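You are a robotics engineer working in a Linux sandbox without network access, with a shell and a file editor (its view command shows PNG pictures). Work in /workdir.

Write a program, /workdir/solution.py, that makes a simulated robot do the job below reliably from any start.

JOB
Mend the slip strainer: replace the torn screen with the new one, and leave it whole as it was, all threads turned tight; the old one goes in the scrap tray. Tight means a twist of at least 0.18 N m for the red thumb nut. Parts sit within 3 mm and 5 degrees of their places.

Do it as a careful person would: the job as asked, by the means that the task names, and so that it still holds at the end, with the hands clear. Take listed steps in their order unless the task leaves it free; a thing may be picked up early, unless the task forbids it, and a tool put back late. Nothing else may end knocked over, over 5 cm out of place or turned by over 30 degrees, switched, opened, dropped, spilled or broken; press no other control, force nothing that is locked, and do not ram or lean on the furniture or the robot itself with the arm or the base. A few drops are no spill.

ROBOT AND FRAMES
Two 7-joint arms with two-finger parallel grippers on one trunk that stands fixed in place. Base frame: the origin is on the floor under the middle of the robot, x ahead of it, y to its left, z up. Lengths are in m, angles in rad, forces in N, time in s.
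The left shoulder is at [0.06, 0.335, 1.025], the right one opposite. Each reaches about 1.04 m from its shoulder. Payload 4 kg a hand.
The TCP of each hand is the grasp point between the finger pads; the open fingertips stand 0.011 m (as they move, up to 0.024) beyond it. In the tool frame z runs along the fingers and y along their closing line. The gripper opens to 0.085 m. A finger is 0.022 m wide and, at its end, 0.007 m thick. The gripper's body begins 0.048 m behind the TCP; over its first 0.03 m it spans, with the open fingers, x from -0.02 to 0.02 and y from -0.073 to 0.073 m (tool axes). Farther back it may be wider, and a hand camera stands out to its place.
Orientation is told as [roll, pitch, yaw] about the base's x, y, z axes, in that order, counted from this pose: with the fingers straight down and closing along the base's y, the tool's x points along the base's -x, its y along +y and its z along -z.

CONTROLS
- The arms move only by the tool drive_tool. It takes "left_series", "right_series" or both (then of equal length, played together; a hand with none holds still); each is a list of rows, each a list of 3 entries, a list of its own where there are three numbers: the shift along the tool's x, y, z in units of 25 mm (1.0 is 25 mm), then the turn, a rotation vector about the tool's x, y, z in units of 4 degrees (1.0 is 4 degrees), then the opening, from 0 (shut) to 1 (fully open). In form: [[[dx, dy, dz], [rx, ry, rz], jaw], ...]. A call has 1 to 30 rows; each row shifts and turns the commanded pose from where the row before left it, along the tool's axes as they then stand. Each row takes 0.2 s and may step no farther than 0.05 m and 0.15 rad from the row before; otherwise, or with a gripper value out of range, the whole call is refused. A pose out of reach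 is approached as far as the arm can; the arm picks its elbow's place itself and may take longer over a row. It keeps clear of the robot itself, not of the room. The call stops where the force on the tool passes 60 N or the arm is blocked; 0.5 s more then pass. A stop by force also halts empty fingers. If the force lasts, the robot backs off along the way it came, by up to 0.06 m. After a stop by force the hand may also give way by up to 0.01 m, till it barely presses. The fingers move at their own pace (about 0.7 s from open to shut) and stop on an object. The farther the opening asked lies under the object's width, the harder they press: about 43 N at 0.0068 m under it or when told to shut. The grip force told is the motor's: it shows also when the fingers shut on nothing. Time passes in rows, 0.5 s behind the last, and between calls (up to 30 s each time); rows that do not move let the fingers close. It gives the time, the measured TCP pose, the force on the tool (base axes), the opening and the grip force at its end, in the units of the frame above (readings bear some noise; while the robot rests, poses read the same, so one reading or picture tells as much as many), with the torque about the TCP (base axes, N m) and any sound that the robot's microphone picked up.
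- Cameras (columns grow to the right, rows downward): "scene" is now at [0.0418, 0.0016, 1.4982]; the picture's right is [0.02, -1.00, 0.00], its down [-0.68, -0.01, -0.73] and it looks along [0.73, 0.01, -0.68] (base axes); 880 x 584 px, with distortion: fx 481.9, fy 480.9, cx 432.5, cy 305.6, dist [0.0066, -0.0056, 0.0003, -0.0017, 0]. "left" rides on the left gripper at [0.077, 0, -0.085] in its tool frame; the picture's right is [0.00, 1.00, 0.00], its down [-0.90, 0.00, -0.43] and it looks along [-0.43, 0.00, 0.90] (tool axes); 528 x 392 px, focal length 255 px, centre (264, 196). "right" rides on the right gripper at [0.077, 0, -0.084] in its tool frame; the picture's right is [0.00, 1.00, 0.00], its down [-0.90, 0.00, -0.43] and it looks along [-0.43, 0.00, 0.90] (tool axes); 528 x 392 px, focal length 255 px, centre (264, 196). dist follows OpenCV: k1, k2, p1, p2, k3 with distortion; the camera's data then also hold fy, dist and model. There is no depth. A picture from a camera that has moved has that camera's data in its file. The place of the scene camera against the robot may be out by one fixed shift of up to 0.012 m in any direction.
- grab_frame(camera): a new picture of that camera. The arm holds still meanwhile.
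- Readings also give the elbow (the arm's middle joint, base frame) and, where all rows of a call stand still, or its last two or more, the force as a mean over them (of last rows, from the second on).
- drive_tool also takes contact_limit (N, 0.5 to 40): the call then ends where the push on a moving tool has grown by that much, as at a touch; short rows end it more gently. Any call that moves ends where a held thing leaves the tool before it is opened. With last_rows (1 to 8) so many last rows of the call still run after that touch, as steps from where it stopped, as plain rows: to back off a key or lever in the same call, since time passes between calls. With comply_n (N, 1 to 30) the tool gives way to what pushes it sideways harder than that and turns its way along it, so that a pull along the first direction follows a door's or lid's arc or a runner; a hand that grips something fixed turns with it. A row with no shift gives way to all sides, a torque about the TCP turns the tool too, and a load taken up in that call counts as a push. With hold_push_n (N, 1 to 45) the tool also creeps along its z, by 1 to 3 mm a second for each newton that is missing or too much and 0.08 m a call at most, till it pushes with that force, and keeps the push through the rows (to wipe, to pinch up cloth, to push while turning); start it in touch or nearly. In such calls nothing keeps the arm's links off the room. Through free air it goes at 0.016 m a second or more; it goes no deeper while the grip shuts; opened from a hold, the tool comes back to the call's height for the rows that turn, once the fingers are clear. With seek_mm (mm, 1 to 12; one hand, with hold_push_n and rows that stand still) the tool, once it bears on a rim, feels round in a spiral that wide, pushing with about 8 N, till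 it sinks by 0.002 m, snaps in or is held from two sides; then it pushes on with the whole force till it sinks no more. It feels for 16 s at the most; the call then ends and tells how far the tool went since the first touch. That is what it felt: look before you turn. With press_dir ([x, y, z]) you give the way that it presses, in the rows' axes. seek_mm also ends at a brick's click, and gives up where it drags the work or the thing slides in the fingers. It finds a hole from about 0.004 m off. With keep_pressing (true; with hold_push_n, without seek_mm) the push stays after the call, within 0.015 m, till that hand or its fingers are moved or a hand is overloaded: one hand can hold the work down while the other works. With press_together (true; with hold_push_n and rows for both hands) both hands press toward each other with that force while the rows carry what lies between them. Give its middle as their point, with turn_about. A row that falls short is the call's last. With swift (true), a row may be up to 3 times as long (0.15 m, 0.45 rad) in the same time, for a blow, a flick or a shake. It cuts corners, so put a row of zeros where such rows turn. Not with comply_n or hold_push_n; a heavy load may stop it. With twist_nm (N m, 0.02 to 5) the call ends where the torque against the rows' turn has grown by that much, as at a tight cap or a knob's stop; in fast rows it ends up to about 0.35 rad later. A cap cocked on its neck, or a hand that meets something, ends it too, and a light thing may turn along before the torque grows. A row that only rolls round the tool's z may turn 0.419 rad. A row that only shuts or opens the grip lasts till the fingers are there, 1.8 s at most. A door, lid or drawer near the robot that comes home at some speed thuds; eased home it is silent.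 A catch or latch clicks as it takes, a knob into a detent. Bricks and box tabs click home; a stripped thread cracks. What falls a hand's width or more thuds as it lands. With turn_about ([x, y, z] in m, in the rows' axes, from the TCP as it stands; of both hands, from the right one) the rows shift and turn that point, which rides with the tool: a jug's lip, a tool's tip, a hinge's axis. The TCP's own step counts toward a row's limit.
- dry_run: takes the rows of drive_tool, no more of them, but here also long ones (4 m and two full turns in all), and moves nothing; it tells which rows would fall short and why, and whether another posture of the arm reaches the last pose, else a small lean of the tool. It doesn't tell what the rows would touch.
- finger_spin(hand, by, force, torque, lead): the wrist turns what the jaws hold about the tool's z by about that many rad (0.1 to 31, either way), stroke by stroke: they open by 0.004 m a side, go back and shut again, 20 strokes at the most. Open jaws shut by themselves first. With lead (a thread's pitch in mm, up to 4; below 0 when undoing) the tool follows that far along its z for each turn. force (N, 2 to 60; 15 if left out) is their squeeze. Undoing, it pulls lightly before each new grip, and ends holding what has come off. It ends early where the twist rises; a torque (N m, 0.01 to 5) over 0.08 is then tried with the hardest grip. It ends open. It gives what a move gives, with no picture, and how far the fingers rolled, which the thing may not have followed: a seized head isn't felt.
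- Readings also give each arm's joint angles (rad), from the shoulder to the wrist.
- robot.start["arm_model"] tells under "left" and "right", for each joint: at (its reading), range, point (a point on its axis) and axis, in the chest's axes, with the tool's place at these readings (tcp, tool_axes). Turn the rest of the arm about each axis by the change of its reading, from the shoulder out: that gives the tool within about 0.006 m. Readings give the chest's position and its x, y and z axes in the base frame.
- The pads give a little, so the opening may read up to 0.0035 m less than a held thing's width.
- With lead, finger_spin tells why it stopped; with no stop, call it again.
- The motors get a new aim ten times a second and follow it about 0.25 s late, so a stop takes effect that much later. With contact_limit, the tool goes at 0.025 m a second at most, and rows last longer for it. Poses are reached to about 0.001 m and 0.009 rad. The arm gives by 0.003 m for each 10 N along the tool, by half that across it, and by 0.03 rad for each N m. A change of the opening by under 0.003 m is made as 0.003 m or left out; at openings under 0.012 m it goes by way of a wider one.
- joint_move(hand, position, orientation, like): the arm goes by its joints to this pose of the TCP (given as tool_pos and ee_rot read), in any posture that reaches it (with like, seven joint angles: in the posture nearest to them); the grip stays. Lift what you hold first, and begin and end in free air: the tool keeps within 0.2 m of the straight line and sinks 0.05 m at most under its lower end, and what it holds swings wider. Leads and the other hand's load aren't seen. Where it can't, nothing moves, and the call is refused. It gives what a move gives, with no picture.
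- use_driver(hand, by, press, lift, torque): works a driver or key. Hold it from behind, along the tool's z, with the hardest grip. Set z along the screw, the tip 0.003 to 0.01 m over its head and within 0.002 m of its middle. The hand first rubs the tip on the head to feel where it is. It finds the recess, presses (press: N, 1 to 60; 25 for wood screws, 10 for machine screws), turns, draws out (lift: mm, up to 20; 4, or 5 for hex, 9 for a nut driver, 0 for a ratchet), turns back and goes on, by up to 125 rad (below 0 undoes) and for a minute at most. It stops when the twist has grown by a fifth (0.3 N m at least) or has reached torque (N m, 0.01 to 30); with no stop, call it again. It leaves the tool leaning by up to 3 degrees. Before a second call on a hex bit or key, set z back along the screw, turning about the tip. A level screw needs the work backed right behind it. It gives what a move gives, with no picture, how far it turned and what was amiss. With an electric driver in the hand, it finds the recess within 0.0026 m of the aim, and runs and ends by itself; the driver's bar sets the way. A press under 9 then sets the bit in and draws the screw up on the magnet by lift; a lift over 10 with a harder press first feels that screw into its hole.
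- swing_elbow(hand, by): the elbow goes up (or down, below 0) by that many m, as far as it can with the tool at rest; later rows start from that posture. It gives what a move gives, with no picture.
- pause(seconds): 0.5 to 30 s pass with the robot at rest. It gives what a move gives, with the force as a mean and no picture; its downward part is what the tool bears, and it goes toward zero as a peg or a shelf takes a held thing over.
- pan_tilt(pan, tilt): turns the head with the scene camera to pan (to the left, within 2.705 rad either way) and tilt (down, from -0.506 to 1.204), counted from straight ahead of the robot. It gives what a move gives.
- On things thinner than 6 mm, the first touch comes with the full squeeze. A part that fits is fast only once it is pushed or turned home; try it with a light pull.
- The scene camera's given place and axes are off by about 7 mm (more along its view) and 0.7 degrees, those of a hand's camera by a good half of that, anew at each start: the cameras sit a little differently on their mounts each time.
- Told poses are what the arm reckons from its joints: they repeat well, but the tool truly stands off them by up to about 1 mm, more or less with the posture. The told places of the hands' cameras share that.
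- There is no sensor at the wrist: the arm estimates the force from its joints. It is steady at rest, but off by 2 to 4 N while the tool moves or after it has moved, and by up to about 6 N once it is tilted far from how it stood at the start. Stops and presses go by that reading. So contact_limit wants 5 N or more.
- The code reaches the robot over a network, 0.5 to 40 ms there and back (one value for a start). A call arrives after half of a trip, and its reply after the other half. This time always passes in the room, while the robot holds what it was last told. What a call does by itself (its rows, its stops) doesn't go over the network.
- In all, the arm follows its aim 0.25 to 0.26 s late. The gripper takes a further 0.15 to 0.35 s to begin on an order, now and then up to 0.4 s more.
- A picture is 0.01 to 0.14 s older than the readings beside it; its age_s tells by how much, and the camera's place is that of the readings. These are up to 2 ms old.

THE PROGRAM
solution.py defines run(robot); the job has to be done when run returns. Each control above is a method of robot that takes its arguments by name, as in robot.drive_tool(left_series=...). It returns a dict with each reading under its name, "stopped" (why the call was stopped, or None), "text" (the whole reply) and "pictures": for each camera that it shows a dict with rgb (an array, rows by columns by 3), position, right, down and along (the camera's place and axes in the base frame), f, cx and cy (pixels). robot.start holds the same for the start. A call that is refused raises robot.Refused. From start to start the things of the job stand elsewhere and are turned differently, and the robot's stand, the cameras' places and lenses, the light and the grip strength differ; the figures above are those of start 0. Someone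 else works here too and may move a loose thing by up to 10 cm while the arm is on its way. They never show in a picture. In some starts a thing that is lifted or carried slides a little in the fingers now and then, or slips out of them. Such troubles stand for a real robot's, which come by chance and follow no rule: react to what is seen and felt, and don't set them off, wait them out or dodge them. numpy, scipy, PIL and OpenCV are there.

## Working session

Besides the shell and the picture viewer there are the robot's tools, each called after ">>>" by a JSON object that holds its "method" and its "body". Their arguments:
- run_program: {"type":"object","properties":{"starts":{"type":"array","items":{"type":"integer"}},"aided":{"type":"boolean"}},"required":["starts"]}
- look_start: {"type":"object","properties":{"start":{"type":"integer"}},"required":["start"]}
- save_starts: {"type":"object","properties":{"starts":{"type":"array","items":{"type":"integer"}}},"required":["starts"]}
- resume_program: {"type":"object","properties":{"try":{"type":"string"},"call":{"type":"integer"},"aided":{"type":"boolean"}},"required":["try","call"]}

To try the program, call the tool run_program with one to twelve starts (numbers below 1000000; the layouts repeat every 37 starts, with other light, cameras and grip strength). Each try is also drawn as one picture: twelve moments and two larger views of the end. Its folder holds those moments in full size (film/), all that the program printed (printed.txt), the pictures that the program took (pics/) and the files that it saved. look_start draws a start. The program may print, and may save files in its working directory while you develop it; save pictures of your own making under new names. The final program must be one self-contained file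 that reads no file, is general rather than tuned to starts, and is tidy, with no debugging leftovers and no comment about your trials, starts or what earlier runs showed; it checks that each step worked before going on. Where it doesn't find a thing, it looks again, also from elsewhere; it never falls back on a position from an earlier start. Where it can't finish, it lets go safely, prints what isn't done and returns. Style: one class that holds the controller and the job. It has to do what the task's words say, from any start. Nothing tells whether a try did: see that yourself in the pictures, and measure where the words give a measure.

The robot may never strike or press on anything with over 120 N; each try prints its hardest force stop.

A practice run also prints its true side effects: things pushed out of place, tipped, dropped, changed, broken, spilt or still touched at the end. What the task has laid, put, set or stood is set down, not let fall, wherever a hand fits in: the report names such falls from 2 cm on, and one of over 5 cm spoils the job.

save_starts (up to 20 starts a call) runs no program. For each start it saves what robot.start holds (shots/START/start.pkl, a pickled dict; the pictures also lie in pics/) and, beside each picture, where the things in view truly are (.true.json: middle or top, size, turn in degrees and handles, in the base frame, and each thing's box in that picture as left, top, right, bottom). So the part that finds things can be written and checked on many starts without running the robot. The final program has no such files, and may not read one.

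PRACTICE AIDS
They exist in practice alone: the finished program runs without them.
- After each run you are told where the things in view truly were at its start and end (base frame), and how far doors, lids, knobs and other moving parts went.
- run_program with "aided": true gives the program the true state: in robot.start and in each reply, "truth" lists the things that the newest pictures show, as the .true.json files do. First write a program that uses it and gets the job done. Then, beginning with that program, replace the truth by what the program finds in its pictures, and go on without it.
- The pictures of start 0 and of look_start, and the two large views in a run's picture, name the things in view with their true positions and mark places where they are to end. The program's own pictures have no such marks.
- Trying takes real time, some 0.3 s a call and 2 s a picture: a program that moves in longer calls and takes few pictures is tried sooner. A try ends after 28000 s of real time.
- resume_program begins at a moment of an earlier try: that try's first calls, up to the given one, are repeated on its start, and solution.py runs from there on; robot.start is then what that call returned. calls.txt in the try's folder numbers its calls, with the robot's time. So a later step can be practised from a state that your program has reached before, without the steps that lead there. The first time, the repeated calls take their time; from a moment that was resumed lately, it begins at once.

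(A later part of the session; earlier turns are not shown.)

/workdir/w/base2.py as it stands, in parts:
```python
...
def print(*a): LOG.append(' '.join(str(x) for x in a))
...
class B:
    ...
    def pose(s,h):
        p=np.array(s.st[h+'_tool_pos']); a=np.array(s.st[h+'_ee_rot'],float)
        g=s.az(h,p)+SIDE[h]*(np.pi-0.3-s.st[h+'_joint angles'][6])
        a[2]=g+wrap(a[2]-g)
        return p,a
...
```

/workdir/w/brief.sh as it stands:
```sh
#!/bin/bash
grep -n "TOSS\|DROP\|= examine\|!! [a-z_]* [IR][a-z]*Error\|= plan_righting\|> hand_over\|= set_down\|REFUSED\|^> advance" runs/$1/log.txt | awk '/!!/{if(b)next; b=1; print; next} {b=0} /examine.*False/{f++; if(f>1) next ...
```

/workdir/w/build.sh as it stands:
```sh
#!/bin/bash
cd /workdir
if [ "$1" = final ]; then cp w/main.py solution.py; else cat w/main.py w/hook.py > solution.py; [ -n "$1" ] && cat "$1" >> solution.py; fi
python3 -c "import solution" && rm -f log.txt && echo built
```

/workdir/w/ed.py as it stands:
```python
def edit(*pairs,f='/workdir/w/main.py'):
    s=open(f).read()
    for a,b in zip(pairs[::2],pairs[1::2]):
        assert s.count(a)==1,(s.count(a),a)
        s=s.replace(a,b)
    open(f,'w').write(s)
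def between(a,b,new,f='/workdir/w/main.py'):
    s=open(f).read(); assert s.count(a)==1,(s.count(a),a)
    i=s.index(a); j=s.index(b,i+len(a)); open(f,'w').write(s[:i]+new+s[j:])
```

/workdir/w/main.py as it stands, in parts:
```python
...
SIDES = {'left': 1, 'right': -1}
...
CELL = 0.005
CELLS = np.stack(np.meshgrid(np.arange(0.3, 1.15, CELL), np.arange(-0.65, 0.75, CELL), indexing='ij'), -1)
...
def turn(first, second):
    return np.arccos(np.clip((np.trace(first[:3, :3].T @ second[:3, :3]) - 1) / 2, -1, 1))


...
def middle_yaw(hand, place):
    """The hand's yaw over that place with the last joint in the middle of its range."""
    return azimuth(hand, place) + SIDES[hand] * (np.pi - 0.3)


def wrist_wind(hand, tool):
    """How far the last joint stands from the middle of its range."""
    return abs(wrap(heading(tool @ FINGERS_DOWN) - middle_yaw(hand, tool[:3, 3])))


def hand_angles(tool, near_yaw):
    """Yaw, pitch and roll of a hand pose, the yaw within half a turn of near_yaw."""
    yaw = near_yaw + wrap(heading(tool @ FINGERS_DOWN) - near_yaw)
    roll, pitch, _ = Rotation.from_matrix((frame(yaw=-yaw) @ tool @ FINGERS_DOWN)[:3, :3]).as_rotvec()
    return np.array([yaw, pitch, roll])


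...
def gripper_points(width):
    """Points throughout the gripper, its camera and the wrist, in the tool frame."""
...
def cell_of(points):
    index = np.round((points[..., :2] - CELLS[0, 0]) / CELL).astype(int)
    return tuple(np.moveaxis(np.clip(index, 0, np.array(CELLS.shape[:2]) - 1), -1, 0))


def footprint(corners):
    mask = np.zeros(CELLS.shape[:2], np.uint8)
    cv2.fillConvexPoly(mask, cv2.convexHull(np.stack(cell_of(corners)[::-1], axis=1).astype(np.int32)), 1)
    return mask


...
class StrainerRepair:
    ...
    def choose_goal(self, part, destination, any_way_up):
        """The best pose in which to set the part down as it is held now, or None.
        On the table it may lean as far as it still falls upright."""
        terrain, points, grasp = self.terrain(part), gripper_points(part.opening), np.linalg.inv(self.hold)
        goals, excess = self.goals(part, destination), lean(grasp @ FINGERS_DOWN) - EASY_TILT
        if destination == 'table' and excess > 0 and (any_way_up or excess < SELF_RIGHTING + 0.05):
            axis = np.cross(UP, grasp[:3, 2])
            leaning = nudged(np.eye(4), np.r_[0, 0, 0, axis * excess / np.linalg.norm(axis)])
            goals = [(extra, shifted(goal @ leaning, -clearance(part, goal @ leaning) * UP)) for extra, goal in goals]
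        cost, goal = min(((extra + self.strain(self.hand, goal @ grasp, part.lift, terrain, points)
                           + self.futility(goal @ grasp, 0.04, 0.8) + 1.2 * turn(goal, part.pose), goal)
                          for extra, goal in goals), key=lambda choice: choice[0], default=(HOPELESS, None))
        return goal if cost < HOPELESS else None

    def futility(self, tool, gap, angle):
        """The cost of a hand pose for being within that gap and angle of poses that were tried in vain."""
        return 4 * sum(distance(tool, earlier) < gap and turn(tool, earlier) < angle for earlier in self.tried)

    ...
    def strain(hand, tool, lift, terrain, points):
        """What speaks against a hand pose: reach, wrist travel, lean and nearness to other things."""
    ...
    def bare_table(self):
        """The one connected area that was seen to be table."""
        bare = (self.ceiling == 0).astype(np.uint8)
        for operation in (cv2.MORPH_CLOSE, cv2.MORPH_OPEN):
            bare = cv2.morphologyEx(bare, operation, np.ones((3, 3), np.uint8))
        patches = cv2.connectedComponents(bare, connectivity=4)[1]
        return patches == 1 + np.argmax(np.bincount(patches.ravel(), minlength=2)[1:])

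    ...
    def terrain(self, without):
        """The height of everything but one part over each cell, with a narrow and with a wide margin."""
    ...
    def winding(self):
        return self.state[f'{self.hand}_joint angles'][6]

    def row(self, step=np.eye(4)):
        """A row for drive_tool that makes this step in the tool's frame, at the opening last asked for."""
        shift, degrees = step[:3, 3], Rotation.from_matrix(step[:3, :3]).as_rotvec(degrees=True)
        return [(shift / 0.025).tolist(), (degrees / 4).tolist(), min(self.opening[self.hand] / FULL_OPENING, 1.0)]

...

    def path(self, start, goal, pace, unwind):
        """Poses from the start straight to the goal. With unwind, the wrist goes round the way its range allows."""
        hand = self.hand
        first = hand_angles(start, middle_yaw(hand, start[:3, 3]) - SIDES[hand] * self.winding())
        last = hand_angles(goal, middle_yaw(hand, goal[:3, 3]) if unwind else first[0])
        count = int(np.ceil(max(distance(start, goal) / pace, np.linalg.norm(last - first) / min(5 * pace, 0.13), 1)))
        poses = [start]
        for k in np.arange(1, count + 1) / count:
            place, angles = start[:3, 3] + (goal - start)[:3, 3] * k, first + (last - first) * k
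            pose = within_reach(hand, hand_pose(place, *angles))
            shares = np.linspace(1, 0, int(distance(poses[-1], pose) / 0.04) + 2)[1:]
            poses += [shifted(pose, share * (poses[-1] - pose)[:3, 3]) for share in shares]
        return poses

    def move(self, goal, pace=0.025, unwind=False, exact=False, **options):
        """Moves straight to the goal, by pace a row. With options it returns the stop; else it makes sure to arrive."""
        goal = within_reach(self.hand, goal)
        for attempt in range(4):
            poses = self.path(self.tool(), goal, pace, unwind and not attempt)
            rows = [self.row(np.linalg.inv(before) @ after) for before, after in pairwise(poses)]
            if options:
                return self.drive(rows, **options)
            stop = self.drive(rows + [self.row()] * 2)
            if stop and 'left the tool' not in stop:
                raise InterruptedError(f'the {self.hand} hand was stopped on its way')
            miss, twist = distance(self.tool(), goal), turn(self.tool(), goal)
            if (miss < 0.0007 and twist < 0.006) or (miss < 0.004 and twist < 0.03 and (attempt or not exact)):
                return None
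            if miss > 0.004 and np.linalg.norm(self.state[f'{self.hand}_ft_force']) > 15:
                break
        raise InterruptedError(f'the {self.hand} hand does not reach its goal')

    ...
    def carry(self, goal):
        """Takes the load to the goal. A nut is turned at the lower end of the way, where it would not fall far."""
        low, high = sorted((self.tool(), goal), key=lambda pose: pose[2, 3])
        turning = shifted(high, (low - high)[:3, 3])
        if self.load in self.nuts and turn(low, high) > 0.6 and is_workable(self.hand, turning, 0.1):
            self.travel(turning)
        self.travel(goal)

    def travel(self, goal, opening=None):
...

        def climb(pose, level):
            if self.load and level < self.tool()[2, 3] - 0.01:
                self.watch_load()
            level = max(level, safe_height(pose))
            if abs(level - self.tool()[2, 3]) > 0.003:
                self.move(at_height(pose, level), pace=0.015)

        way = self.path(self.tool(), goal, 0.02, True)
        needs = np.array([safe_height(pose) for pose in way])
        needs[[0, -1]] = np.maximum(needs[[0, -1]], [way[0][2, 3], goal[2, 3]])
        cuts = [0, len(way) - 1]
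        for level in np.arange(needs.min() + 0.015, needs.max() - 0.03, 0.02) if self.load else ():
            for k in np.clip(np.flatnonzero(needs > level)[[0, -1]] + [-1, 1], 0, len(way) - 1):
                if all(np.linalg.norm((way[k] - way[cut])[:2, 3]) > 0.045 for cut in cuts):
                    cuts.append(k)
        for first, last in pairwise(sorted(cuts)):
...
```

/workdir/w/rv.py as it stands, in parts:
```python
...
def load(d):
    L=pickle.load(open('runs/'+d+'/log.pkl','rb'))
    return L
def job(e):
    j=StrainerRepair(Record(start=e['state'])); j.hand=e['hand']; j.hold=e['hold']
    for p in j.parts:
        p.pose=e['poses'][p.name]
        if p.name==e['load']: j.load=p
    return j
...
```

```bash
cd /workdir/w; python3 - <<'EOF'
from ed import *
edit('''                           + self.futility(goal @ grasp, 0.04, 0.8) + 1.2 * turn(goal, part.pose), goal)''',
'''                           + self.futility(goal @ grasp, 0.04, 0.8) + 1.2 * self.turn_to(goal @ grasp), goal)''',
'''    def row(self, step=np.eye(4)):''','''    def angles(self):
        """The hand's yaw, pitch and roll; the yaw counts on as far as the wrist is wound."""
        tool = self.tool()
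        return hand_angles(tool, middle_yaw(self.hand, tool[:3, 3]) - SIDES[self.hand] * self.winding())

    def turn_to(self, goal):
        """How far the hand has to turn to the goal, going round the way that the wrist's range allows."""
        return np.linalg.norm(hand_angles(goal, middle_yaw(self.hand, goal[:3, 3])) - self.angles())

    def row(self, step=np.eye(4)):''',
'''    def path(self, start, goal, pace, unwind):
        """Poses from the start straight to the goal. With unwind, the wrist goes round the way its range allows."""
        hand = self.hand
        first = hand_angles(start, middle_yaw(hand, start[:3, 3]) - SIDES[hand] * self.winding())
''','''    def path(self, goal, pace, unwind):
        """Poses from here straight to the goal. With unwind, the wrist goes round the way its range allows."""
        hand, start, first = self.hand, self.tool(), self.angles()
''',
'''self.path(self.tool(), goal, pace, unwind and not attempt)''','''self.path(goal, pace, unwind and not attempt)''',
'''self.path(self.tool(), goal, 0.02, True)''','''self.path(goal, 0.02, True)''',
'''and turn(low, high) > 0.6 and''','''and self.turn_to(goal) > 0.6 and''')
EOF
cd ..; cat > w/t48.py <<'EOF'
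from t14 import *
import re
from multiprocessing import Pool
def one(d):
    L=load(d); t=open('runs/'+d+'/log.txt').read(); out=[]
    for n,m in enumerate(re.finditer(r'has come off.*?pic (\d+)',t,re.S)):
        if n>1: break
        e=L[int(m[1])]; j=job(e); j.ceiling=pickle.load(open('runs/'+d+'/map.pkl','rb'))['ceiling']
        p=j.load
        if p is None: continue
        p.pose=e['after'][p.name]; j.hold=np.linalg.inv(j.tool())@p.pose
        j.mounted=[j.torn,j.bridge]+[x for x in j.nuts if x is not p and x.pose[2,3]>0.85]
        inside=cv2.distanceTransform(footprint(CELLS[j.bare_table()]),cv2.DIST_L2,5)*CELL
        true=j.turn_to; row=[d,n]
        for f in (lambda g: turn(g,j.tool()),true):
            j.turn_to=f; t0=time.process_time(); g=j.choose_goal(p,'table',False); dt=time.process_time()-t0
            j.turn_to=true
            tool=g@np.linalg.inv(j.hold)
            row.append((true(tool),inside[cell_of(g[:3,3])],np.linalg.norm((g-p.pose)[:2,3]),j.strain(j.hand,tool,p.lift,j.terrain(p),gripper_points(p.opening))-0.3*wrist_wind(j.hand,tool)**2,dt))
        out.append(row)
    return out
if __name__=='__main__':
    ds=[x[5:-8] for pat in sys.argv[1:] for x in sorted(glob.glob('runs/'+pat+'/log.pkl'))]
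    with Pool(2) as p: R=sum(p.map(one,ds,1),[])
    for r in R: print(r[0],r[1],' | '.join('turn %.1f edge %.3f dist %.2f strain %.1f'%x[:4] for x in r[2:]))
    print(np.mean([r[2] for r in R],axis=0),np.mean([r[3] for r in R],axis=0))
EOF
python3 w/t48.py '033*' '034*'
```

```text
033_start1096 0 turn 2.7 edge 0.138 dist 0.13 strain 0.0 | turn 2.7 edge 0.138 dist 0.13 strain 0.0
033_start1096 1 turn 5.0 edge 0.255 dist 0.11 strain 0.1 | turn 2.7 edge 0.275 dist 0.12 strain 0.6
033_start1097 0 turn 4.9 edge 0.065 dist 0.09 strain 1.4 | turn 1.3 edge 0.055 dist 0.12 strain 0.0
033_start1097 1 turn 5.5 edge 0.050 dist 0.12 strain 0.0 | turn 2.3 edge 0.050 dist 0.12 strain 0.0
033_start1098 0 turn 0.3 edge 0.075 dist 0.09 strain 1.3 | turn 0.3 edge 0.075 dist 0.09 strain 1.3
033_start1098 1 turn 5.4 edge 0.055 dist 0.10 strain 0.2 | turn 0.9 edge 0.055 dist 0.10 strain 0.2
033_start1099 0 turn 5.8 edge 0.060 dist 0.11 strain 0.2 | turn 1.1 edge 0.060 dist 0.11 strain 0.0
033_start1099 1 turn 5.0 edge 0.055 dist 0.12 strain 0.0 | turn 1.1 edge 0.065 dist 0.12 strain 0.5
033_start1100 0 turn 5.8 edge 0.055 dist 0.10 strain 0.0 | turn 2.7 edge 0.055 dist 0.10 strain 0.0
033_start1100 1 turn 5.3 edge 0.065 dist 0.10 strain 1.8 | turn 3.2 edge 0.065 dist 0.10 strain 0.0
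033_start1101 0 turn 5.1 edge 0.050 dist 0.08 strain 1.8 | turn 2.0 edge 0.050 dist 0.08 strain 1.8
033_start1101 1 turn 5.6 edge 0.060 dist 0.16 strain 0.0 | turn 1.4 edge 0.050 dist 0.12 strain 0.0
033_start1102 0 turn 0.6 edge 0.055 dist 0.09 strain 1.8 | turn 0.6 edge 0.055 dist 0.09 strain 1.8
033_start1102 1 turn 1.0 edge 0.195 dist 0.09 strain 1.8 | turn 1.0 edge 0.195 dist 0.09 strain 1.8
033_start1103 0 turn 1.2 edge 0.040 dist 0.12 strain 0.0 | turn 1.2 edge 0.040 dist 0.12 strain 0.0
033_start1103 1 turn 0.5 edge 0.060 dist 0.25 strain 0.0 | turn 0.5 edge 0.060 dist 0.25 strain 0.0
033_start1104 0 turn 0.8 edge 0.065 dist 0.11 strain 0.0 | turn 0.8 edge 0.065 dist 0.11 strain 0.0
033_start1104 1 turn 0.3 edge 0.055 dist 0.12 strain 0.0 | turn 0.3 edge 0.055 dist 0.12 strain 0.0
033_start1105 0 turn 5.1 edge 0.060 dist 0.11 strain 0.0 | turn 1.9 edge 0.060 dist 0.11 strain 0.2
033_start1105 1 turn 0.7 edge 0.040 dist 0.12 strain 0.0 | turn 0.7 edge 0.040 dist 0.12 strain 0.0
033_start1106 0 turn 0.9 edge 0.095 dist 0.12 strain 0.0 | turn 0.9 edge 0.095 dist 0.12 strain 0.0
033_start1106 1 turn 0.5 edge 0.265 dist 0.10 strain 0.8 | turn 0.5 edge 0.265 dist 0.10 strain 0.8
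033_start1107 0 turn 0.5 edge 0.055 dist 0.21 strain 0.0 | turn 0.5 edge 0.055 dist 0.21 strain 0.0
033_start1107 1 turn 1.8 edge 0.265 dist 0.13 strain 0.4 | turn 1.8 edge 0.265 dist 0.13 strain 0.4
034_start1103 0 turn 1.5 edge 0.060 dist 0.09 strain 1.8 | turn 1.5 edge 0.060 dist 0.09 strain 1.8
034_start1103 1 turn 2.5 edge 0.060 dist 0.13 strain 0.0 | turn 2.5 edge 0.060 dist 0.13 strain 0.0
034_start1105 0 turn 5.1 edge 0.060 dist 0.11 strain 0.0 | turn 1.9 edge 0.060 dist 0.11 strain 0.2
034_start1105 1 turn 0.7 edge 0.040 dist 0.12 strain 0.0 | turn 0.7 edge 0.040 dist 0.12 strain 0.0
034_start1108 0 turn 5.0 edge 0.050 dist 0.11 strain 0.0 | turn 1.9 edge 0.200 dist 0.10 strain 0.2
034_start1108 1 turn 5.3 edge 0.060 dist 0.09 strain 1.8 | turn 2.4 edge 0.060 dist 0.09 strain 1.4
034_start1109 0 turn 5.4 edge 0.065 dist 0.11 strain 0.0 | turn 2.2 edge 0.065 dist 0.11 strain 0.1
034_start1109 1 turn 5.9 edge 0.055 dist 0.10 strain 0.1 | turn 2.8 edge 0.055 dist 0.10 strain 0.1
034_start1110 0 turn 5.2 edge 0.050 dist 0.13 strain 0.0 | turn 1.2 edge 0.070 dist 0.08 strain 1.8
034_start1110 1 turn 5.1 edge 0.220 dist 0.11 strain 0.0 | turn 2.2 edge 0.220 dist 0.11 strain 0.2
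034_start1111 0 turn 5.5 edge 0.078 dist 0.10 strain 0.0 | turn 1.3 edge 0.158 dist 0.10 strain 0.0
034_start1111 1 turn 5.8 edge 0.055 dist 0.11 strain 0.0 | turn 3.2 edge 0.065 dist 0.10 strain 0.0
034_start1112 0 turn 5.8 edge 0.050 dist 0.09 strain 1.3 | turn 2.4 edge 0.040 dist 0.12 strain 0.0
034_start1112 1 turn 1.8 edge 0.060 dist 0.17 strain 0.0 | turn 1.8 edge 0.060 dist 0.17 strain 0.0
034_start1113 0 turn 4.7 edge 0.090 dist 0.14 strain 0.0 | turn 1.3 edge 0.090 dist 0.15 strain 1.1
034_start1113 1 turn 0.6 edge 0.095 dist 0.14 strain 0.0 | turn 0.6 edge 0.095 dist 0.14 strain 0.0
034_start1114 0 turn 4.8 edge 0.245 dist 0.14 strain 0.9 | turn 1.6 edge 0.245 dist 0.14 strain 0.6
034_start1114 1 turn 0.6 edge 0.055 dist 0.11 strain 0.2 | turn 0.6 edge 0.055 dist 0.11 strain 0.2
034_start1115 0 turn 0.4 edge 0.060 dist 0.32 strain 0.0 | turn 0.4 edge 0.060 dist 0.32 strain 0.0
034_start1115 1 turn 1.5 edge 0.075 dist 0.08 strain 1.8 | turn 1.5 edge 0.075 dist 0.08 strain 1.8
034_start1116 0 turn 0.5 edge 0.065 dist 0.10 strain 0.0 | turn 0.5 edge 0.065 dist 0.10 strain 0.0
034_start1116 1 turn 5.7 edge 0.065 dist 0.11 strain 0.0 | turn 1.2 edge 0.065 dist 0.11 strain 0.0
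034_start1117 0 turn 4.4 edge 0.245 dist 0.11 strain 0.6 | turn 1.2 edge 0.245 dist 0.11 strain 0.5
034_start1117 1 turn 0.2 edge 0.052 dist 0.12 strain 0.0 | turn 0.2 edge 0.052 dist 0.12 strain 0.0
[3.2096 0.0884 0.1207 0.4287 0.5549] [1.4479 0.0938 0.1202 0.412  0.6086]
```

```bash
cd /workdir; awk 'length>120' w/main.py; cp w/main.py w/main_v12.py; w/build.sh
```

```text
built
```

>>> {"method": "run_program", "body": {"starts": [1124,1125,1126,1127,1128,1129,1130,1131,1132,1133,1134,1135], "aided": true}}

```text
start 1124: the program ran to its end; ended at 1500 s after 474 calls; force stops 0; side effects: none; picture: runs/037_start1124/film.png
truly, at the start (base frame, m): strainer stand middle [0.682, -0.047, 0.811], turned -94.0 degrees; new screen middle [0.749, 0.168, 0.76], turned 7.0 degrees; brush bridge middle [0.682, -0.047, 0.853], turned -94.0 degrees; red thumb nut middle [0.687, 0.038, 0.876], turned -94.0 degrees; red thumb nut middle [0.676, -0.132, 0.876], turned -94.0 degrees; torn screen middle [0.682, -0.047, 0.827], turned -94.0 degrees; mend scrap top [0.7, -0.278, 0.744], turned -90.0 degrees; scrap tray middle [0.7, -0.278, 0.754], turned -90.0 degrees; square rod middle [0.655, 0.274, 0.781], turned -90.0 degrees; square rod middle [0.655, 0.31, 0.781], turned -90.0 degrees
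truly, at the end (base frame, m): strainer stand middle [0.682, -0.047, 0.811], turned -94.0 degrees; new screen middle [0.682, -0.048, 0.827], turned -45.0 degrees; brush bridge middle [0.682, -0.047, 0.853], turned -94.0 degrees; red thumb nut middle [0.687, 0.038, 0.876], turned 128.0 degrees; red thumb nut middle [0.676, -0.132, 0.876], turned -66.0 degrees; torn screen middle [0.7, -0.277, 0.764], turned -105.0 degrees; mend scrap top [0.7, -0.278, 0.744], turned -90.0 degrees
The strainer is mended and the torn screen lies in the scrap tray.
calls 474 time 1500 cpu 58

start 1125: the program ran to its end; ended at 1425 s after 435 calls; force stops 0; side effects: none; picture: runs/037_start1125/film.png
truly, at the start (base frame, m): strainer stand middle [0.62, 0.105, 0.811], turned -92.0 degrees; new screen middle [0.788, 0.207, 0.76], turned -144.0 degrees; brush bridge middle [0.62, 0.105, 0.853], turned -92.0 degrees; red thumb nut middle [0.622, 0.19, 0.876], turned -92.0 degrees; red thumb nut middle [0.617, 0.021, 0.876], turned -92.0 degrees; torn screen middle [0.62, 0.105, 0.827], turned -92.0 degrees; mend scrap top [0.7, -0.178, 0.744], turned -90.0 degrees; scrap tray middle [0.7, -0.178, 0.754], turned -90.0 degrees; square rod middle [0.655, 0.374, 0.781], turned -90.0 degrees
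truly, at the end (base frame, m): strainer stand middle [0.619, 0.106, 0.811], turned -92.0 degrees; new screen middle [0.62, 0.105, 0.827], turned -146.0 degrees; brush bridge middle [0.62, 0.105, 0.853], turned -91.0 degrees; red thumb nut middle [0.622, 0.19, 0.876], turned 161.0 degrees; red thumb nut middle [0.617, 0.021, 0.876], turned 100.0 degrees; torn screen middle [0.701, -0.177, 0.764], turned -134.0 degrees; mend scrap top [0.7, -0.178, 0.744], turned -90.0 degrees; square rod middle [0.655, 0.446, 0.781], turned -90.0 degrees; square rod middle [0.655, 0.41, 0.781], turned -90.0 degrees
The strainer is mended and the torn screen lies in the scrap tray.
calls 435 time 1425 cpu 57

start 1126: the program ran to its end; ended at 1394 s after 439 calls; force stops 0; side effects: none; picture: runs/037_start1126/film.png
truly, at the start (base frame, m): strainer stand middle [0.596, 0.223, 0.811], turned -85.0 degrees; new screen middle [0.767, 0.253, 0.76], turned 81.0 degrees; brush bridge middle [0.596, 0.223, 0.853], turned -85.0 degrees; red thumb nut middle [0.588, 0.308, 0.876], turned -85.0 degrees; red thumb nut middle [0.603, 0.138, 0.876], turned -85.0 degrees; torn screen middle [0.596, 0.223, 0.827], turned -85.0 degrees; mend scrap top [0.654, -0.051, 0.744], turned -145.0 degrees; square rod middle [0.605, 0.424, 0.781], turned -90.0 degrees; square rod middle [0.605, 0.46, 0.781], turned -90.0 degrees; square rod middle [0.605, 0.496, 0.781], turned -90.0 degrees; rod block middle [0.605, 0.46, 0.752], turned -90.0 degrees; scrap tray middle [0.654, -0.051, 0.754], turned -145.0 degrees; upturned bud vase middle [0.745, 0.46, 0.799], turned -90.0 degrees
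truly, at the end (base frame, m): strainer stand middle [0.595, 0.223, 0.811], turned -85.0 degrees; new screen middle [0.595, 0.223, 0.827], turned 86.0 degrees; brush bridge middle [0.596, 0.223, 0.853], turned -85.0 degrees; red thumb nut middle [0.588, 0.308, 0.876], turned -70.0 degrees; red thumb nut middle [0.603, 0.138, 0.876], turned 134.0 degrees; torn screen middle [0.662, -0.049, 0.764], turned -130.0 degrees; mend scrap top [0.654, -0.051, 0.744], turned -145.0 degrees; square rod middle [0.605, 0.496, 0.781], turned -90.0 degrees; square rod middle [0.605, 0.46, 0.781], turned -90.0 degrees; square rod middle [0.605, 0.424, 0.781], turned -90.0 degrees; rod block middle [0.605, 0.46, 0.752], turned -90.0 degrees
The strainer is mended and the torn screen lies in the scrap tray.
calls 439 time 1394 cpu 57

start 1127: the program ran to its end; ended at 1468 s after 428 calls; force stops 0; side effects: none; picture: runs/037_start1127/film.png
truly, at the start (base frame, m): strainer stand middle [0.666, 0.057, 0.811], turned -86.0 degrees; new screen middle [0.832, 0.039, 0.76], turned 113.0 degrees; brush bridge middle [0.666, 0.057, 0.853], turned -86.0 degrees; red thumb nut middle [0.66, 0.142, 0.876], turned -86.0 degrees; red thumb nut middle [0.672, -0.027, 0.876], turned -86.0 degrees; torn screen middle [0.666, 0.057, 0.827], turned -86.0 degrees; mend scrap top [0.688, -0.206, 0.744], turned 110.0 degrees; square rod middle [0.655, 0.274, 0.781], turned -90.0 degrees; square rod middle [0.655, 0.31, 0.781], turned -90.0 degrees; square rod middle [0.655, 0.346, 0.781], turned -90.0 degrees; rod block middle [0.655, 0.31, 0.752], turned -90.0 degrees; upturned bud vase middle [0.795, 0.31, 0.799], turned -90.0 degrees
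truly, at the end (base frame, m): strainer stand middle [0.666, 0.058, 0.811], turned -86.0 degrees; new screen middle [0.665, 0.059, 0.827], turned 111.0 degrees; brush bridge middle [0.666, 0.057, 0.853], turned -86.0 degrees; red thumb nut middle [0.659, 0.142, 0.876], turned -166.0 degrees; red thumb nut middle [0.672, -0.027, 0.876], turned -72.0 degrees; torn screen middle [0.688, -0.206, 0.764], turned -99.0 degrees; mend scrap top [0.688, -0.206, 0.744], turned 110.0 degrees
The strainer is mended and the torn screen lies in the scrap tray.
calls 428 time 1468 cpu 57

start 1128: the program ran to its end; ended at 1421 s after 433 calls; force stops 0; side effects: none; picture: runs/037_start1128/film.png
truly, at the start (base frame, m): strainer stand middle [0.644, 0.16, 0.811], turned -97.0 degrees; new screen middle [0.813, 0.134, 0.76], turned 173.0 degrees; brush bridge middle [0.644, 0.16, 0.853], turned -97.0 degrees; red thumb nut middle [0.654, 0.244, 0.876], turned -97.0 degrees; red thumb nut middle [0.634, 0.075, 0.876], turned -97.0 degrees; torn screen middle [0.644, 0.16, 0.827], turned -97.0 degrees; mend scrap top [0.7, -0.128, 0.744], turned -90.0 degrees; square rod middle [0.655, 0.424, 0.781], turned -90.0 degrees; square rod middle [0.655, 0.46, 0.781], turned -90.0 degrees; square rod middle [0.655, 0.496, 0.781], turned -90.0 degrees; rod block middle [0.655, 0.46, 0.752], turned -90.0 degrees; upturned bud vase middle [0.795, 0.46, 0.799], turned -90.0 degrees; scrap tray middle [0.7, -0.128, 0.754], turned -90.0 degrees
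truly, at the end (base frame, m): strainer stand middle [0.644, 0.16, 0.811], turned -97.0 degrees; new screen middle [0.644, 0.16, 0.827], turned 159.0 degrees; brush bridge middle [0.644, 0.16, 0.853], turned -97.0 degrees; red thumb nut middle [0.653, 0.244, 0.876], turned -30.0 degrees; red thumb nut middle [0.634, 0.075, 0.876], turned 90.0 degrees; torn screen middle [0.7, -0.128, 0.764], turned -96.0 degrees; mend scrap top [0.7, -0.128, 0.744], turned -90.0 degrees; square rod middle [0.655, 0.496, 0.781], turned -90.0 degrees; square rod middle [0.655, 0.46, 0.781], turned -90.0 degrees; square rod middle [0.655, 0.424, 0.781], turned -90.0 degrees; rod block middle [0.655, 0.46, 0.752], turned -90.0 degrees
The strainer is mended and the torn screen lies in the scrap tray.
calls 433 time 1421 cpu 55

start 1129: the program ran to its end; ended at 1444 s after 435 calls; force stops 0; side effects: none; picture: runs/037_start1129/film.png
truly, at the start (base frame, m): strainer stand middle [0.652, 0.094, 0.811], turned -94.0 degrees; new screen middle [0.817, 0.024, 0.76], turned -26.0 degrees; brush bridge middle [0.652, 0.094, 0.853], turned -94.0 degrees; red thumb nut middle [0.658, 0.179, 0.876], turned -94.0 degrees; red thumb nut middle [0.647, 0.01, 0.876], turned -94.0 degrees; torn screen middle [0.652, 0.094, 0.827], turned -94.0 degrees; mend scrap top [0.718, -0.168, 0.744], turned 84.0 degrees; square rod middle [0.655, 0.274, 0.781], turned -90.0 degrees; square rod middle [0.655, 0.31, 0.781], turned -90.0 degrees; square rod middle [0.655, 0.346, 0.781], turned -90.0 degrees; rod block middle [0.655, 0.31, 0.752], turned -90.0 degrees; scrap tray middle [0.718, -0.168, 0.754], turned 84.0 degrees
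truly, at the end (base frame, m): strainer stand middle [0.652, 0.095, 0.811], turned -94.0 degrees; new screen middle [0.652, 0.095, 0.827], turned -25.0 degrees; brush bridge middle [0.653, 0.094, 0.853], turned -94.0 degrees; red thumb nut middle [0.657, 0.179, 0.876], turned 102.0 degrees; red thumb nut middle [0.647, 0.01, 0.876], turned -66.0 degrees; torn screen middle [0.718, -0.168, 0.764], turned -107.0 degrees; mend scrap top [0.718, -0.168, 0.744], turned 84.0 degrees
The strainer is mended and the torn screen lies in the scrap tray.
calls 435 time 1444 cpu 60

start 1130: the program ran to its end; ended at 1409 s after 426 calls; force stops 0; side effects: none; picture: runs/037_start1130/film.png
truly, at the start (base frame, m): strainer stand middle [0.67, 0.199, 0.811], turned -90.0 degrees; new screen middle [0.831, 0.092, 0.76], turned -92.0 degrees; brush bridge middle [0.67, 0.199, 0.853], turned -90.0 degrees; red thumb nut middle [0.67, 0.284, 0.876], turned -90.0 degrees; red thumb nut middle [0.671, 0.114, 0.876], turned -90.0 degrees; torn screen middle [0.67, 0.199, 0.827], turned -90.0 degrees; mend scrap top [0.642, -0.106, 0.744], turned -89.0 degrees; scrap tray middle [0.642, -0.106, 0.754], turned -89.0 degrees; square rod middle [0.655, 0.374, 0.781], turned -90.0 degrees; square rod middle [0.655, 0.41, 0.781], turned -90.0 degrees; square rod middle [0.655, 0.446, 0.781], turned -90.0 degrees; rod block middle [0.655, 0.41, 0.752], turned -90.0 degrees
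truly, at the end (base frame, m): strainer stand middle [0.67, 0.2, 0.811], turned -90.0 degrees; new screen middle [0.671, 0.2, 0.827], turned -112.0 degrees; brush bridge middle [0.67, 0.2, 0.853], turned -90.0 degrees; red thumb nut middle [0.67, 0.285, 0.876], turned 149.0 degrees; red thumb nut middle [0.67, 0.115, 0.876], turned 98.0 degrees; torn screen middle [0.647, -0.107, 0.764], turned -150.0 degrees; mend scrap top [0.642, -0.106, 0.744], turned -89.0 degrees; square rod middle [0.655, 0.446, 0.781], turned -90.0 degrees; square rod middle [0.655, 0.41, 0.781], turned -90.0 degrees
The strainer is mended and the torn screen lies in the scrap tray.
calls 426 time 1409 cpu 53

start 1131: the program ran to its end; ended at 1467 s after 455 calls; force stops 0; side effects: none; picture: runs/037_start1131/film.png
truly, at the start (base frame, m): strainer stand middle [0.693, -0.015, 0.811], turned -95.0 degrees; new screen middle [0.717, 0.236, 0.76], turned 168.0 degrees; brush bridge middle [0.693, -0.015, 0.853], turned -95.0 degrees; red thumb nut middle [0.701, 0.069, 0.876], turned -95.0 degrees; red thumb nut middle [0.685, -0.1, 0.876], turned -95.0 degrees; torn screen middle [0.693, -0.015, 0.827], turned -95.0 degrees; mend scrap top [0.65, -0.228, 0.744], turned -90.0 degrees; square rod middle [0.605, 0.324, 0.781], turned -90.0 degrees; square rod middle [0.605, 0.36, 0.781], turned -90.0 degrees; square rod middle [0.605, 0.396, 0.781], turned -90.0 degrees; rod block middle [0.605, 0.36, 0.752], turned -90.0 degrees; scrap tray middle [0.65, -0.228, 0.754], turned -90.0 degrees
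truly, at the end (base frame, m): strainer stand middle [0.693, -0.015, 0.811], turned -95.0 degrees; new screen middle [0.693, -0.015, 0.827], turned 178.0 degrees; brush bridge middle [0.693, -0.014, 0.853], turned -95.0 degrees; red thumb nut middle [0.701, 0.069, 0.876], turned 155.0 degrees; red thumb nut middle [0.685, -0.1, 0.876], turned -85.0 degrees; torn screen middle [0.656, -0.224, 0.764], turned -60.0 degrees; mend scrap top [0.65, -0.228, 0.744], turned -90.0 degrees; square rod middle [0.605, 0.396, 0.781], turned -90.0 degrees; square rod middle [0.605, 0.36, 0.781], turned -90.0 degrees
The strainer is mended and the torn screen lies in the scrap tray.
calls 455 time 1467 cpu 57

start 1132: the program ran to its end; ended at 1028 s after 386 calls; force stops 0; side effects: none; picture: runs/037_start1132/film.png
truly, at the start (base frame, m): strainer stand middle [0.591, 0.126, 0.811], turned -80.0 degrees; new screen middle [0.818, 0.257, 0.76], turned 94.0 degrees; brush bridge middle [0.591, 0.126, 0.853], turned -80.0 degrees; red thumb nut middle [0.576, 0.21, 0.876], turned -80.0 degrees; red thumb nut middle [0.605, 0.043, 0.876], turned -80.0 degrees; torn screen middle [0.591, 0.126, 0.827], turned -80.0 degrees; mend scrap top [0.673, -0.125, 0.744], turned -89.0 degrees; square rod middle [0.605, 0.374, 0.781], turned -90.0 degrees; square rod middle [0.605, 0.41, 0.781], turned -90.0 degrees; square rod middle [0.605, 0.446, 0.781], turned -90.0 degrees; rod block middle [0.605, 0.41, 0.752], turned -90.0 degrees; scrap tray middle [0.673, -0.125, 0.754], turned -89.0 degrees; upturned bud vase middle [0.745, 0.41, 0.799], turned -90.0 degrees
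truly, at the end (base frame, m): strainer stand middle [0.591, 0.126, 0.811], turned -80.0 degrees; new screen middle [0.592, 0.128, 0.827], turned 86.0 degrees; brush bridge middle [0.591, 0.126, 0.853], turned -80.0 degrees; red thumb nut middle [0.559, 0.3, 0.748], turned -75.0 degrees; red thumb nut middle [0.52, 0.028, 0.748], turned 174.0 degrees; torn screen middle [0.674, -0.124, 0.764], turned -119.0 degrees; mend scrap top [0.673, -0.125, 0.744], turned -89.0 degrees; square rod middle [0.605, 0.446, 0.781], turned -90.0 degrees; square rod middle [0.605, 0.41, 0.781], turned -90.0 degrees; square rod middle [0.605, 0.374, 0.781], turned -90.0 degrees; rod block middle [0.605, 0.41, 0.752], turned -90.0 degrees
Stopped: the second thumb nut cannot be set down. Not done: first thumb nut tight; second thumb nut tight.
While withdrawing: the right hand met something on its way down.
calls 386 time 1028 cpu 61

start 1133: the program ran to its end; ended at 1486 s after 447 calls; force stops 0; side effects: none; picture: runs/037_start1133/film.png
truly, at the start (base frame, m): strainer stand middle [0.602, -0.04, 0.811], turned -87.0 degrees; new screen middle [0.794, 0.075, 0.76], turned 178.0 degrees; brush bridge middle [0.602, -0.04, 0.853], turned -87.0 degrees; red thumb nut middle [0.596, 0.045, 0.876], turned -87.0 degrees; red thumb nut middle [0.607, -0.125, 0.876], turned -87.0 degrees; torn screen middle [0.602, -0.04, 0.827], turned -87.0 degrees; mend scrap top [0.65, -0.278, 0.744], turned -90.0 degrees; square rod middle [0.605, 0.274, 0.781], turned -90.0 degrees; square rod middle [0.605, 0.31, 0.781], turned -90.0 degrees; square rod middle [0.605, 0.346, 0.781], turned -90.0 degrees; rod block middle [0.605, 0.31, 0.752], turned -90.0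 degrees; upturned bud vase middle [0.745, 0.31, 0.799], turned -90.0 degrees; scrap tray middle [0.65, -0.278, 0.754], turned -90.0 degrees
truly, at the end (base frame, m): strainer stand middle [0.601, -0.04, 0.811], turned -87.0 degrees; new screen middle [0.602, -0.04, 0.827], turned 176.0 degrees; brush bridge middle [0.602, -0.04, 0.853], turned -87.0 degrees; red thumb nut middle [0.596, 0.045, 0.876], turned -160.0 degrees; red thumb nut middle [0.606, -0.125, 0.876], turned -121.0 degrees; torn screen middle [0.656, -0.283, 0.764], turned -89.0 degrees; mend scrap top [0.65, -0.278, 0.744], turned -90.0 degrees; square rod middle [0.605, 0.346, 0.781], turned -90.0 degrees
The strainer is mended and the torn screen lies in the scrap tray.
calls 447 time 1486 cpu 56

start 1134: the program ran to its end; ended at 1505 s after 465 calls; force stops 0; side effects: none; picture: runs/037_start1134/film.png
truly, at the start (base frame, m): strainer stand middle [0.635, 0.076, 0.811], turned -86.0 degrees; new screen middle [0.809, 0.143, 0.76], turned 135.0 degrees; brush bridge middle [0.635, 0.076, 0.853], turned -86.0 degrees; red thumb nut middle [0.629, 0.16, 0.876], turned -86.0 degrees; red thumb nut middle [0.64, -0.009, 0.876], turned -86.0 degrees; torn screen middle [0.635, 0.076, 0.827], turned -86.0 degrees; mend scrap top [0.7, -0.178, 0.744], turned -90.0 degrees; scrap tray middle [0.7, -0.178, 0.754], turned -90.0 degrees
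truly, at the end (base frame, m): strainer stand middle [0.634, 0.076, 0.811], turned -86.0 degrees; new screen middle [0.635, 0.076, 0.827], turned 121.0 degrees; brush bridge middle [0.634, 0.075, 0.853], turned -87.0 degrees; red thumb nut middle [0.629, 0.16, 0.876], turned -129.0 degrees; red thumb nut middle [0.64, -0.009, 0.876], turned -9.0 degrees; torn screen middle [0.708, -0.176, 0.764], turned -76.0 degrees; mend scrap top [0.7, -0.178, 0.744], turned -90.0 degrees; square rod middle [0.655, 0.446, 0.781], turned -90.0 degrees; square rod middle [0.655, 0.41, 0.781], turned -90.0 degrees
The strainer is mended and the torn screen lies in the scrap tray.
calls 465 time 1506 cpu 54

start 1135: the program ran to its end; ended at 1440 s after 430 calls; force stops 0; side effects: none; picture: runs/037_start1135/film.png
truly, at the start (base frame, m): strainer stand middle [0.664, 0.077, 0.811], turned -96.0 degrees; new screen middle [0.845, 0.093, 0.76], turned -22.0 degrees; brush bridge middle [0.664, 0.077, 0.853], turned -96.0 degrees; red thumb nut middle [0.672, 0.162, 0.876], turned -96.0 degrees; red thumb nut middle [0.656, -0.008, 0.876], turned -96.0 degrees; torn screen middle [0.664, 0.077, 0.827], turned -96.0 degrees; mend scrap top [0.716, -0.17, 0.744], turned 51.0 degrees; square rod middle [0.655, 0.324, 0.781], turned -90.0 degrees
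truly, at the end (base frame, m): strainer stand middle [0.663, 0.077, 0.811], turned -96.0 degrees; new screen middle [0.664, 0.076, 0.827], turned -33.0 degrees; brush bridge middle [0.664, 0.077, 0.853], turned -96.0 degrees; red thumb nut middle [0.672, 0.161, 0.876], turned -169.0 degrees; red thumb nut middle [0.655, -0.008, 0.876], turned -114.0 degrees; torn screen middle [0.716, -0.17, 0.764], turned -118.0 degrees; mend scrap top [0.716, -0.17, 0.744], turned 51.0 degrees; square rod middle [0.655, 0.396, 0.781], turned -90.0 degrees
The strainer is mended and the torn screen lies in the scrap tray.
calls 430 time 1440 cpu 57
```

```bash
cd /workdir; w/brief.sh 037_start1132 170
```

```text
50:> advance first nut table
134: = set_down True 
141:> advance second nut table
223: = set_down True 
230:> advance brush bridge table
296: = set_down True 
303:> advance torn screen tray
378: = set_down True 
385:> advance new screen seat
473: = set_down True 
480:> advance brush bridge seat
552: = set_down True 
559:> advance second nut seat
602: = set_down False 
644: = set_down False 
688: = set_down False 
690: > hand_over second nut
699: > hand_over second nut
707: > hand_over second nut
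714: !! place RuntimeError the second nut cannot be set down
725: > hand_over second nut
739: > hand_over second nut
748: > hand_over second nut
756: > hand_over second nut
787: !! hand_over  the right hand met something on its way down
```

```bash
cd /workdir; diff w/main_v11.py w/main_v12.py; ls runs/037_start1132; cat w/brief.sh
```

```text
1174c1174
<                            + self.futility(goal @ grasp, 0.04, 0.8) + 1.2 * turn(goal, part.pose), goal)
---
>                            + self.futility(goal @ grasp, 0.04, 0.8) + 1.2 * self.turn_to(goal @ grasp), goal)
1437a1438,1446
>     def angles(self):
>         """The hand's yaw, pitch and roll; the yaw counts on as far as the wrist is wound."""
>         tool = self.tool()
>         return hand_angles(tool, middle_yaw(self.hand, tool[:3, 3]) - SIDES[self.hand] * self.winding())
> 
>     def turn_to(self, goal):
>         """How far the hand has to turn to the goal, going round the way that the wrist's range allows."""
>         return np.linalg.norm(hand_angles(goal, middle_yaw(self.hand, goal[:3, 3])) - self.angles())
> 
1478,1481c1487,1489
<     def path(self, start, goal, pace, unwind):
<         """Poses from the start straight to the goal. With unwind, the wrist goes round the way its range allows."""
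<         hand = self.hand
<         first = hand_angles(start, middle_yaw(hand, start[:3, 3]) - SIDES[hand] * self.winding())
---
>     def path(self, goal, pace, unwind):
>         """Poses from here straight to the goal. With unwind, the wrist goes round the way its range allows."""
>         hand, start, first = self.hand, self.tool(), self.angles()
1496c1504
<             poses = self.path(self.tool(), goal, pace, unwind and not attempt)
---
>             poses = self.path(goal, pace, unwind and not attempt)
1540c1548
<         if self.load in self.nuts and turn(low, high) > 0.6 and is_workable(self.hand, turning, 0.1):
---
>         if self.load in self.nuts and self.turn_to(goal) > 0.6 and is_workable(self.hand, turning, 0.1):
1560c1568
<         way = self.path(self.tool(), goal, 0.02, True)
---
>         way = self.path(goal, 0.02, True)
calls.txt
film
film.png
log.pkl
log.txt
map.pkl
pics
printed.txt
solution.py
#!/bin/bash
grep -n "TOSS\|DROP\|= examine\|!! [a-z_]* [IR][a-z]*Error\|= plan_righting\|> hand_over\|= set_down\|REFUSED\|^> advance" runs/$1/log.txt | awk '/!!/{if(b)next; b=1; print; next} {b=0} /examine.*False/{f++; if(f>1) next} !/examine.*False/{f=0} {print}' | sed 's/  */ /g; s/thumb nut/nut/; s/InterruptedError//; s/([0-9.]*s)//' | cut -c1-${2:-140}
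```

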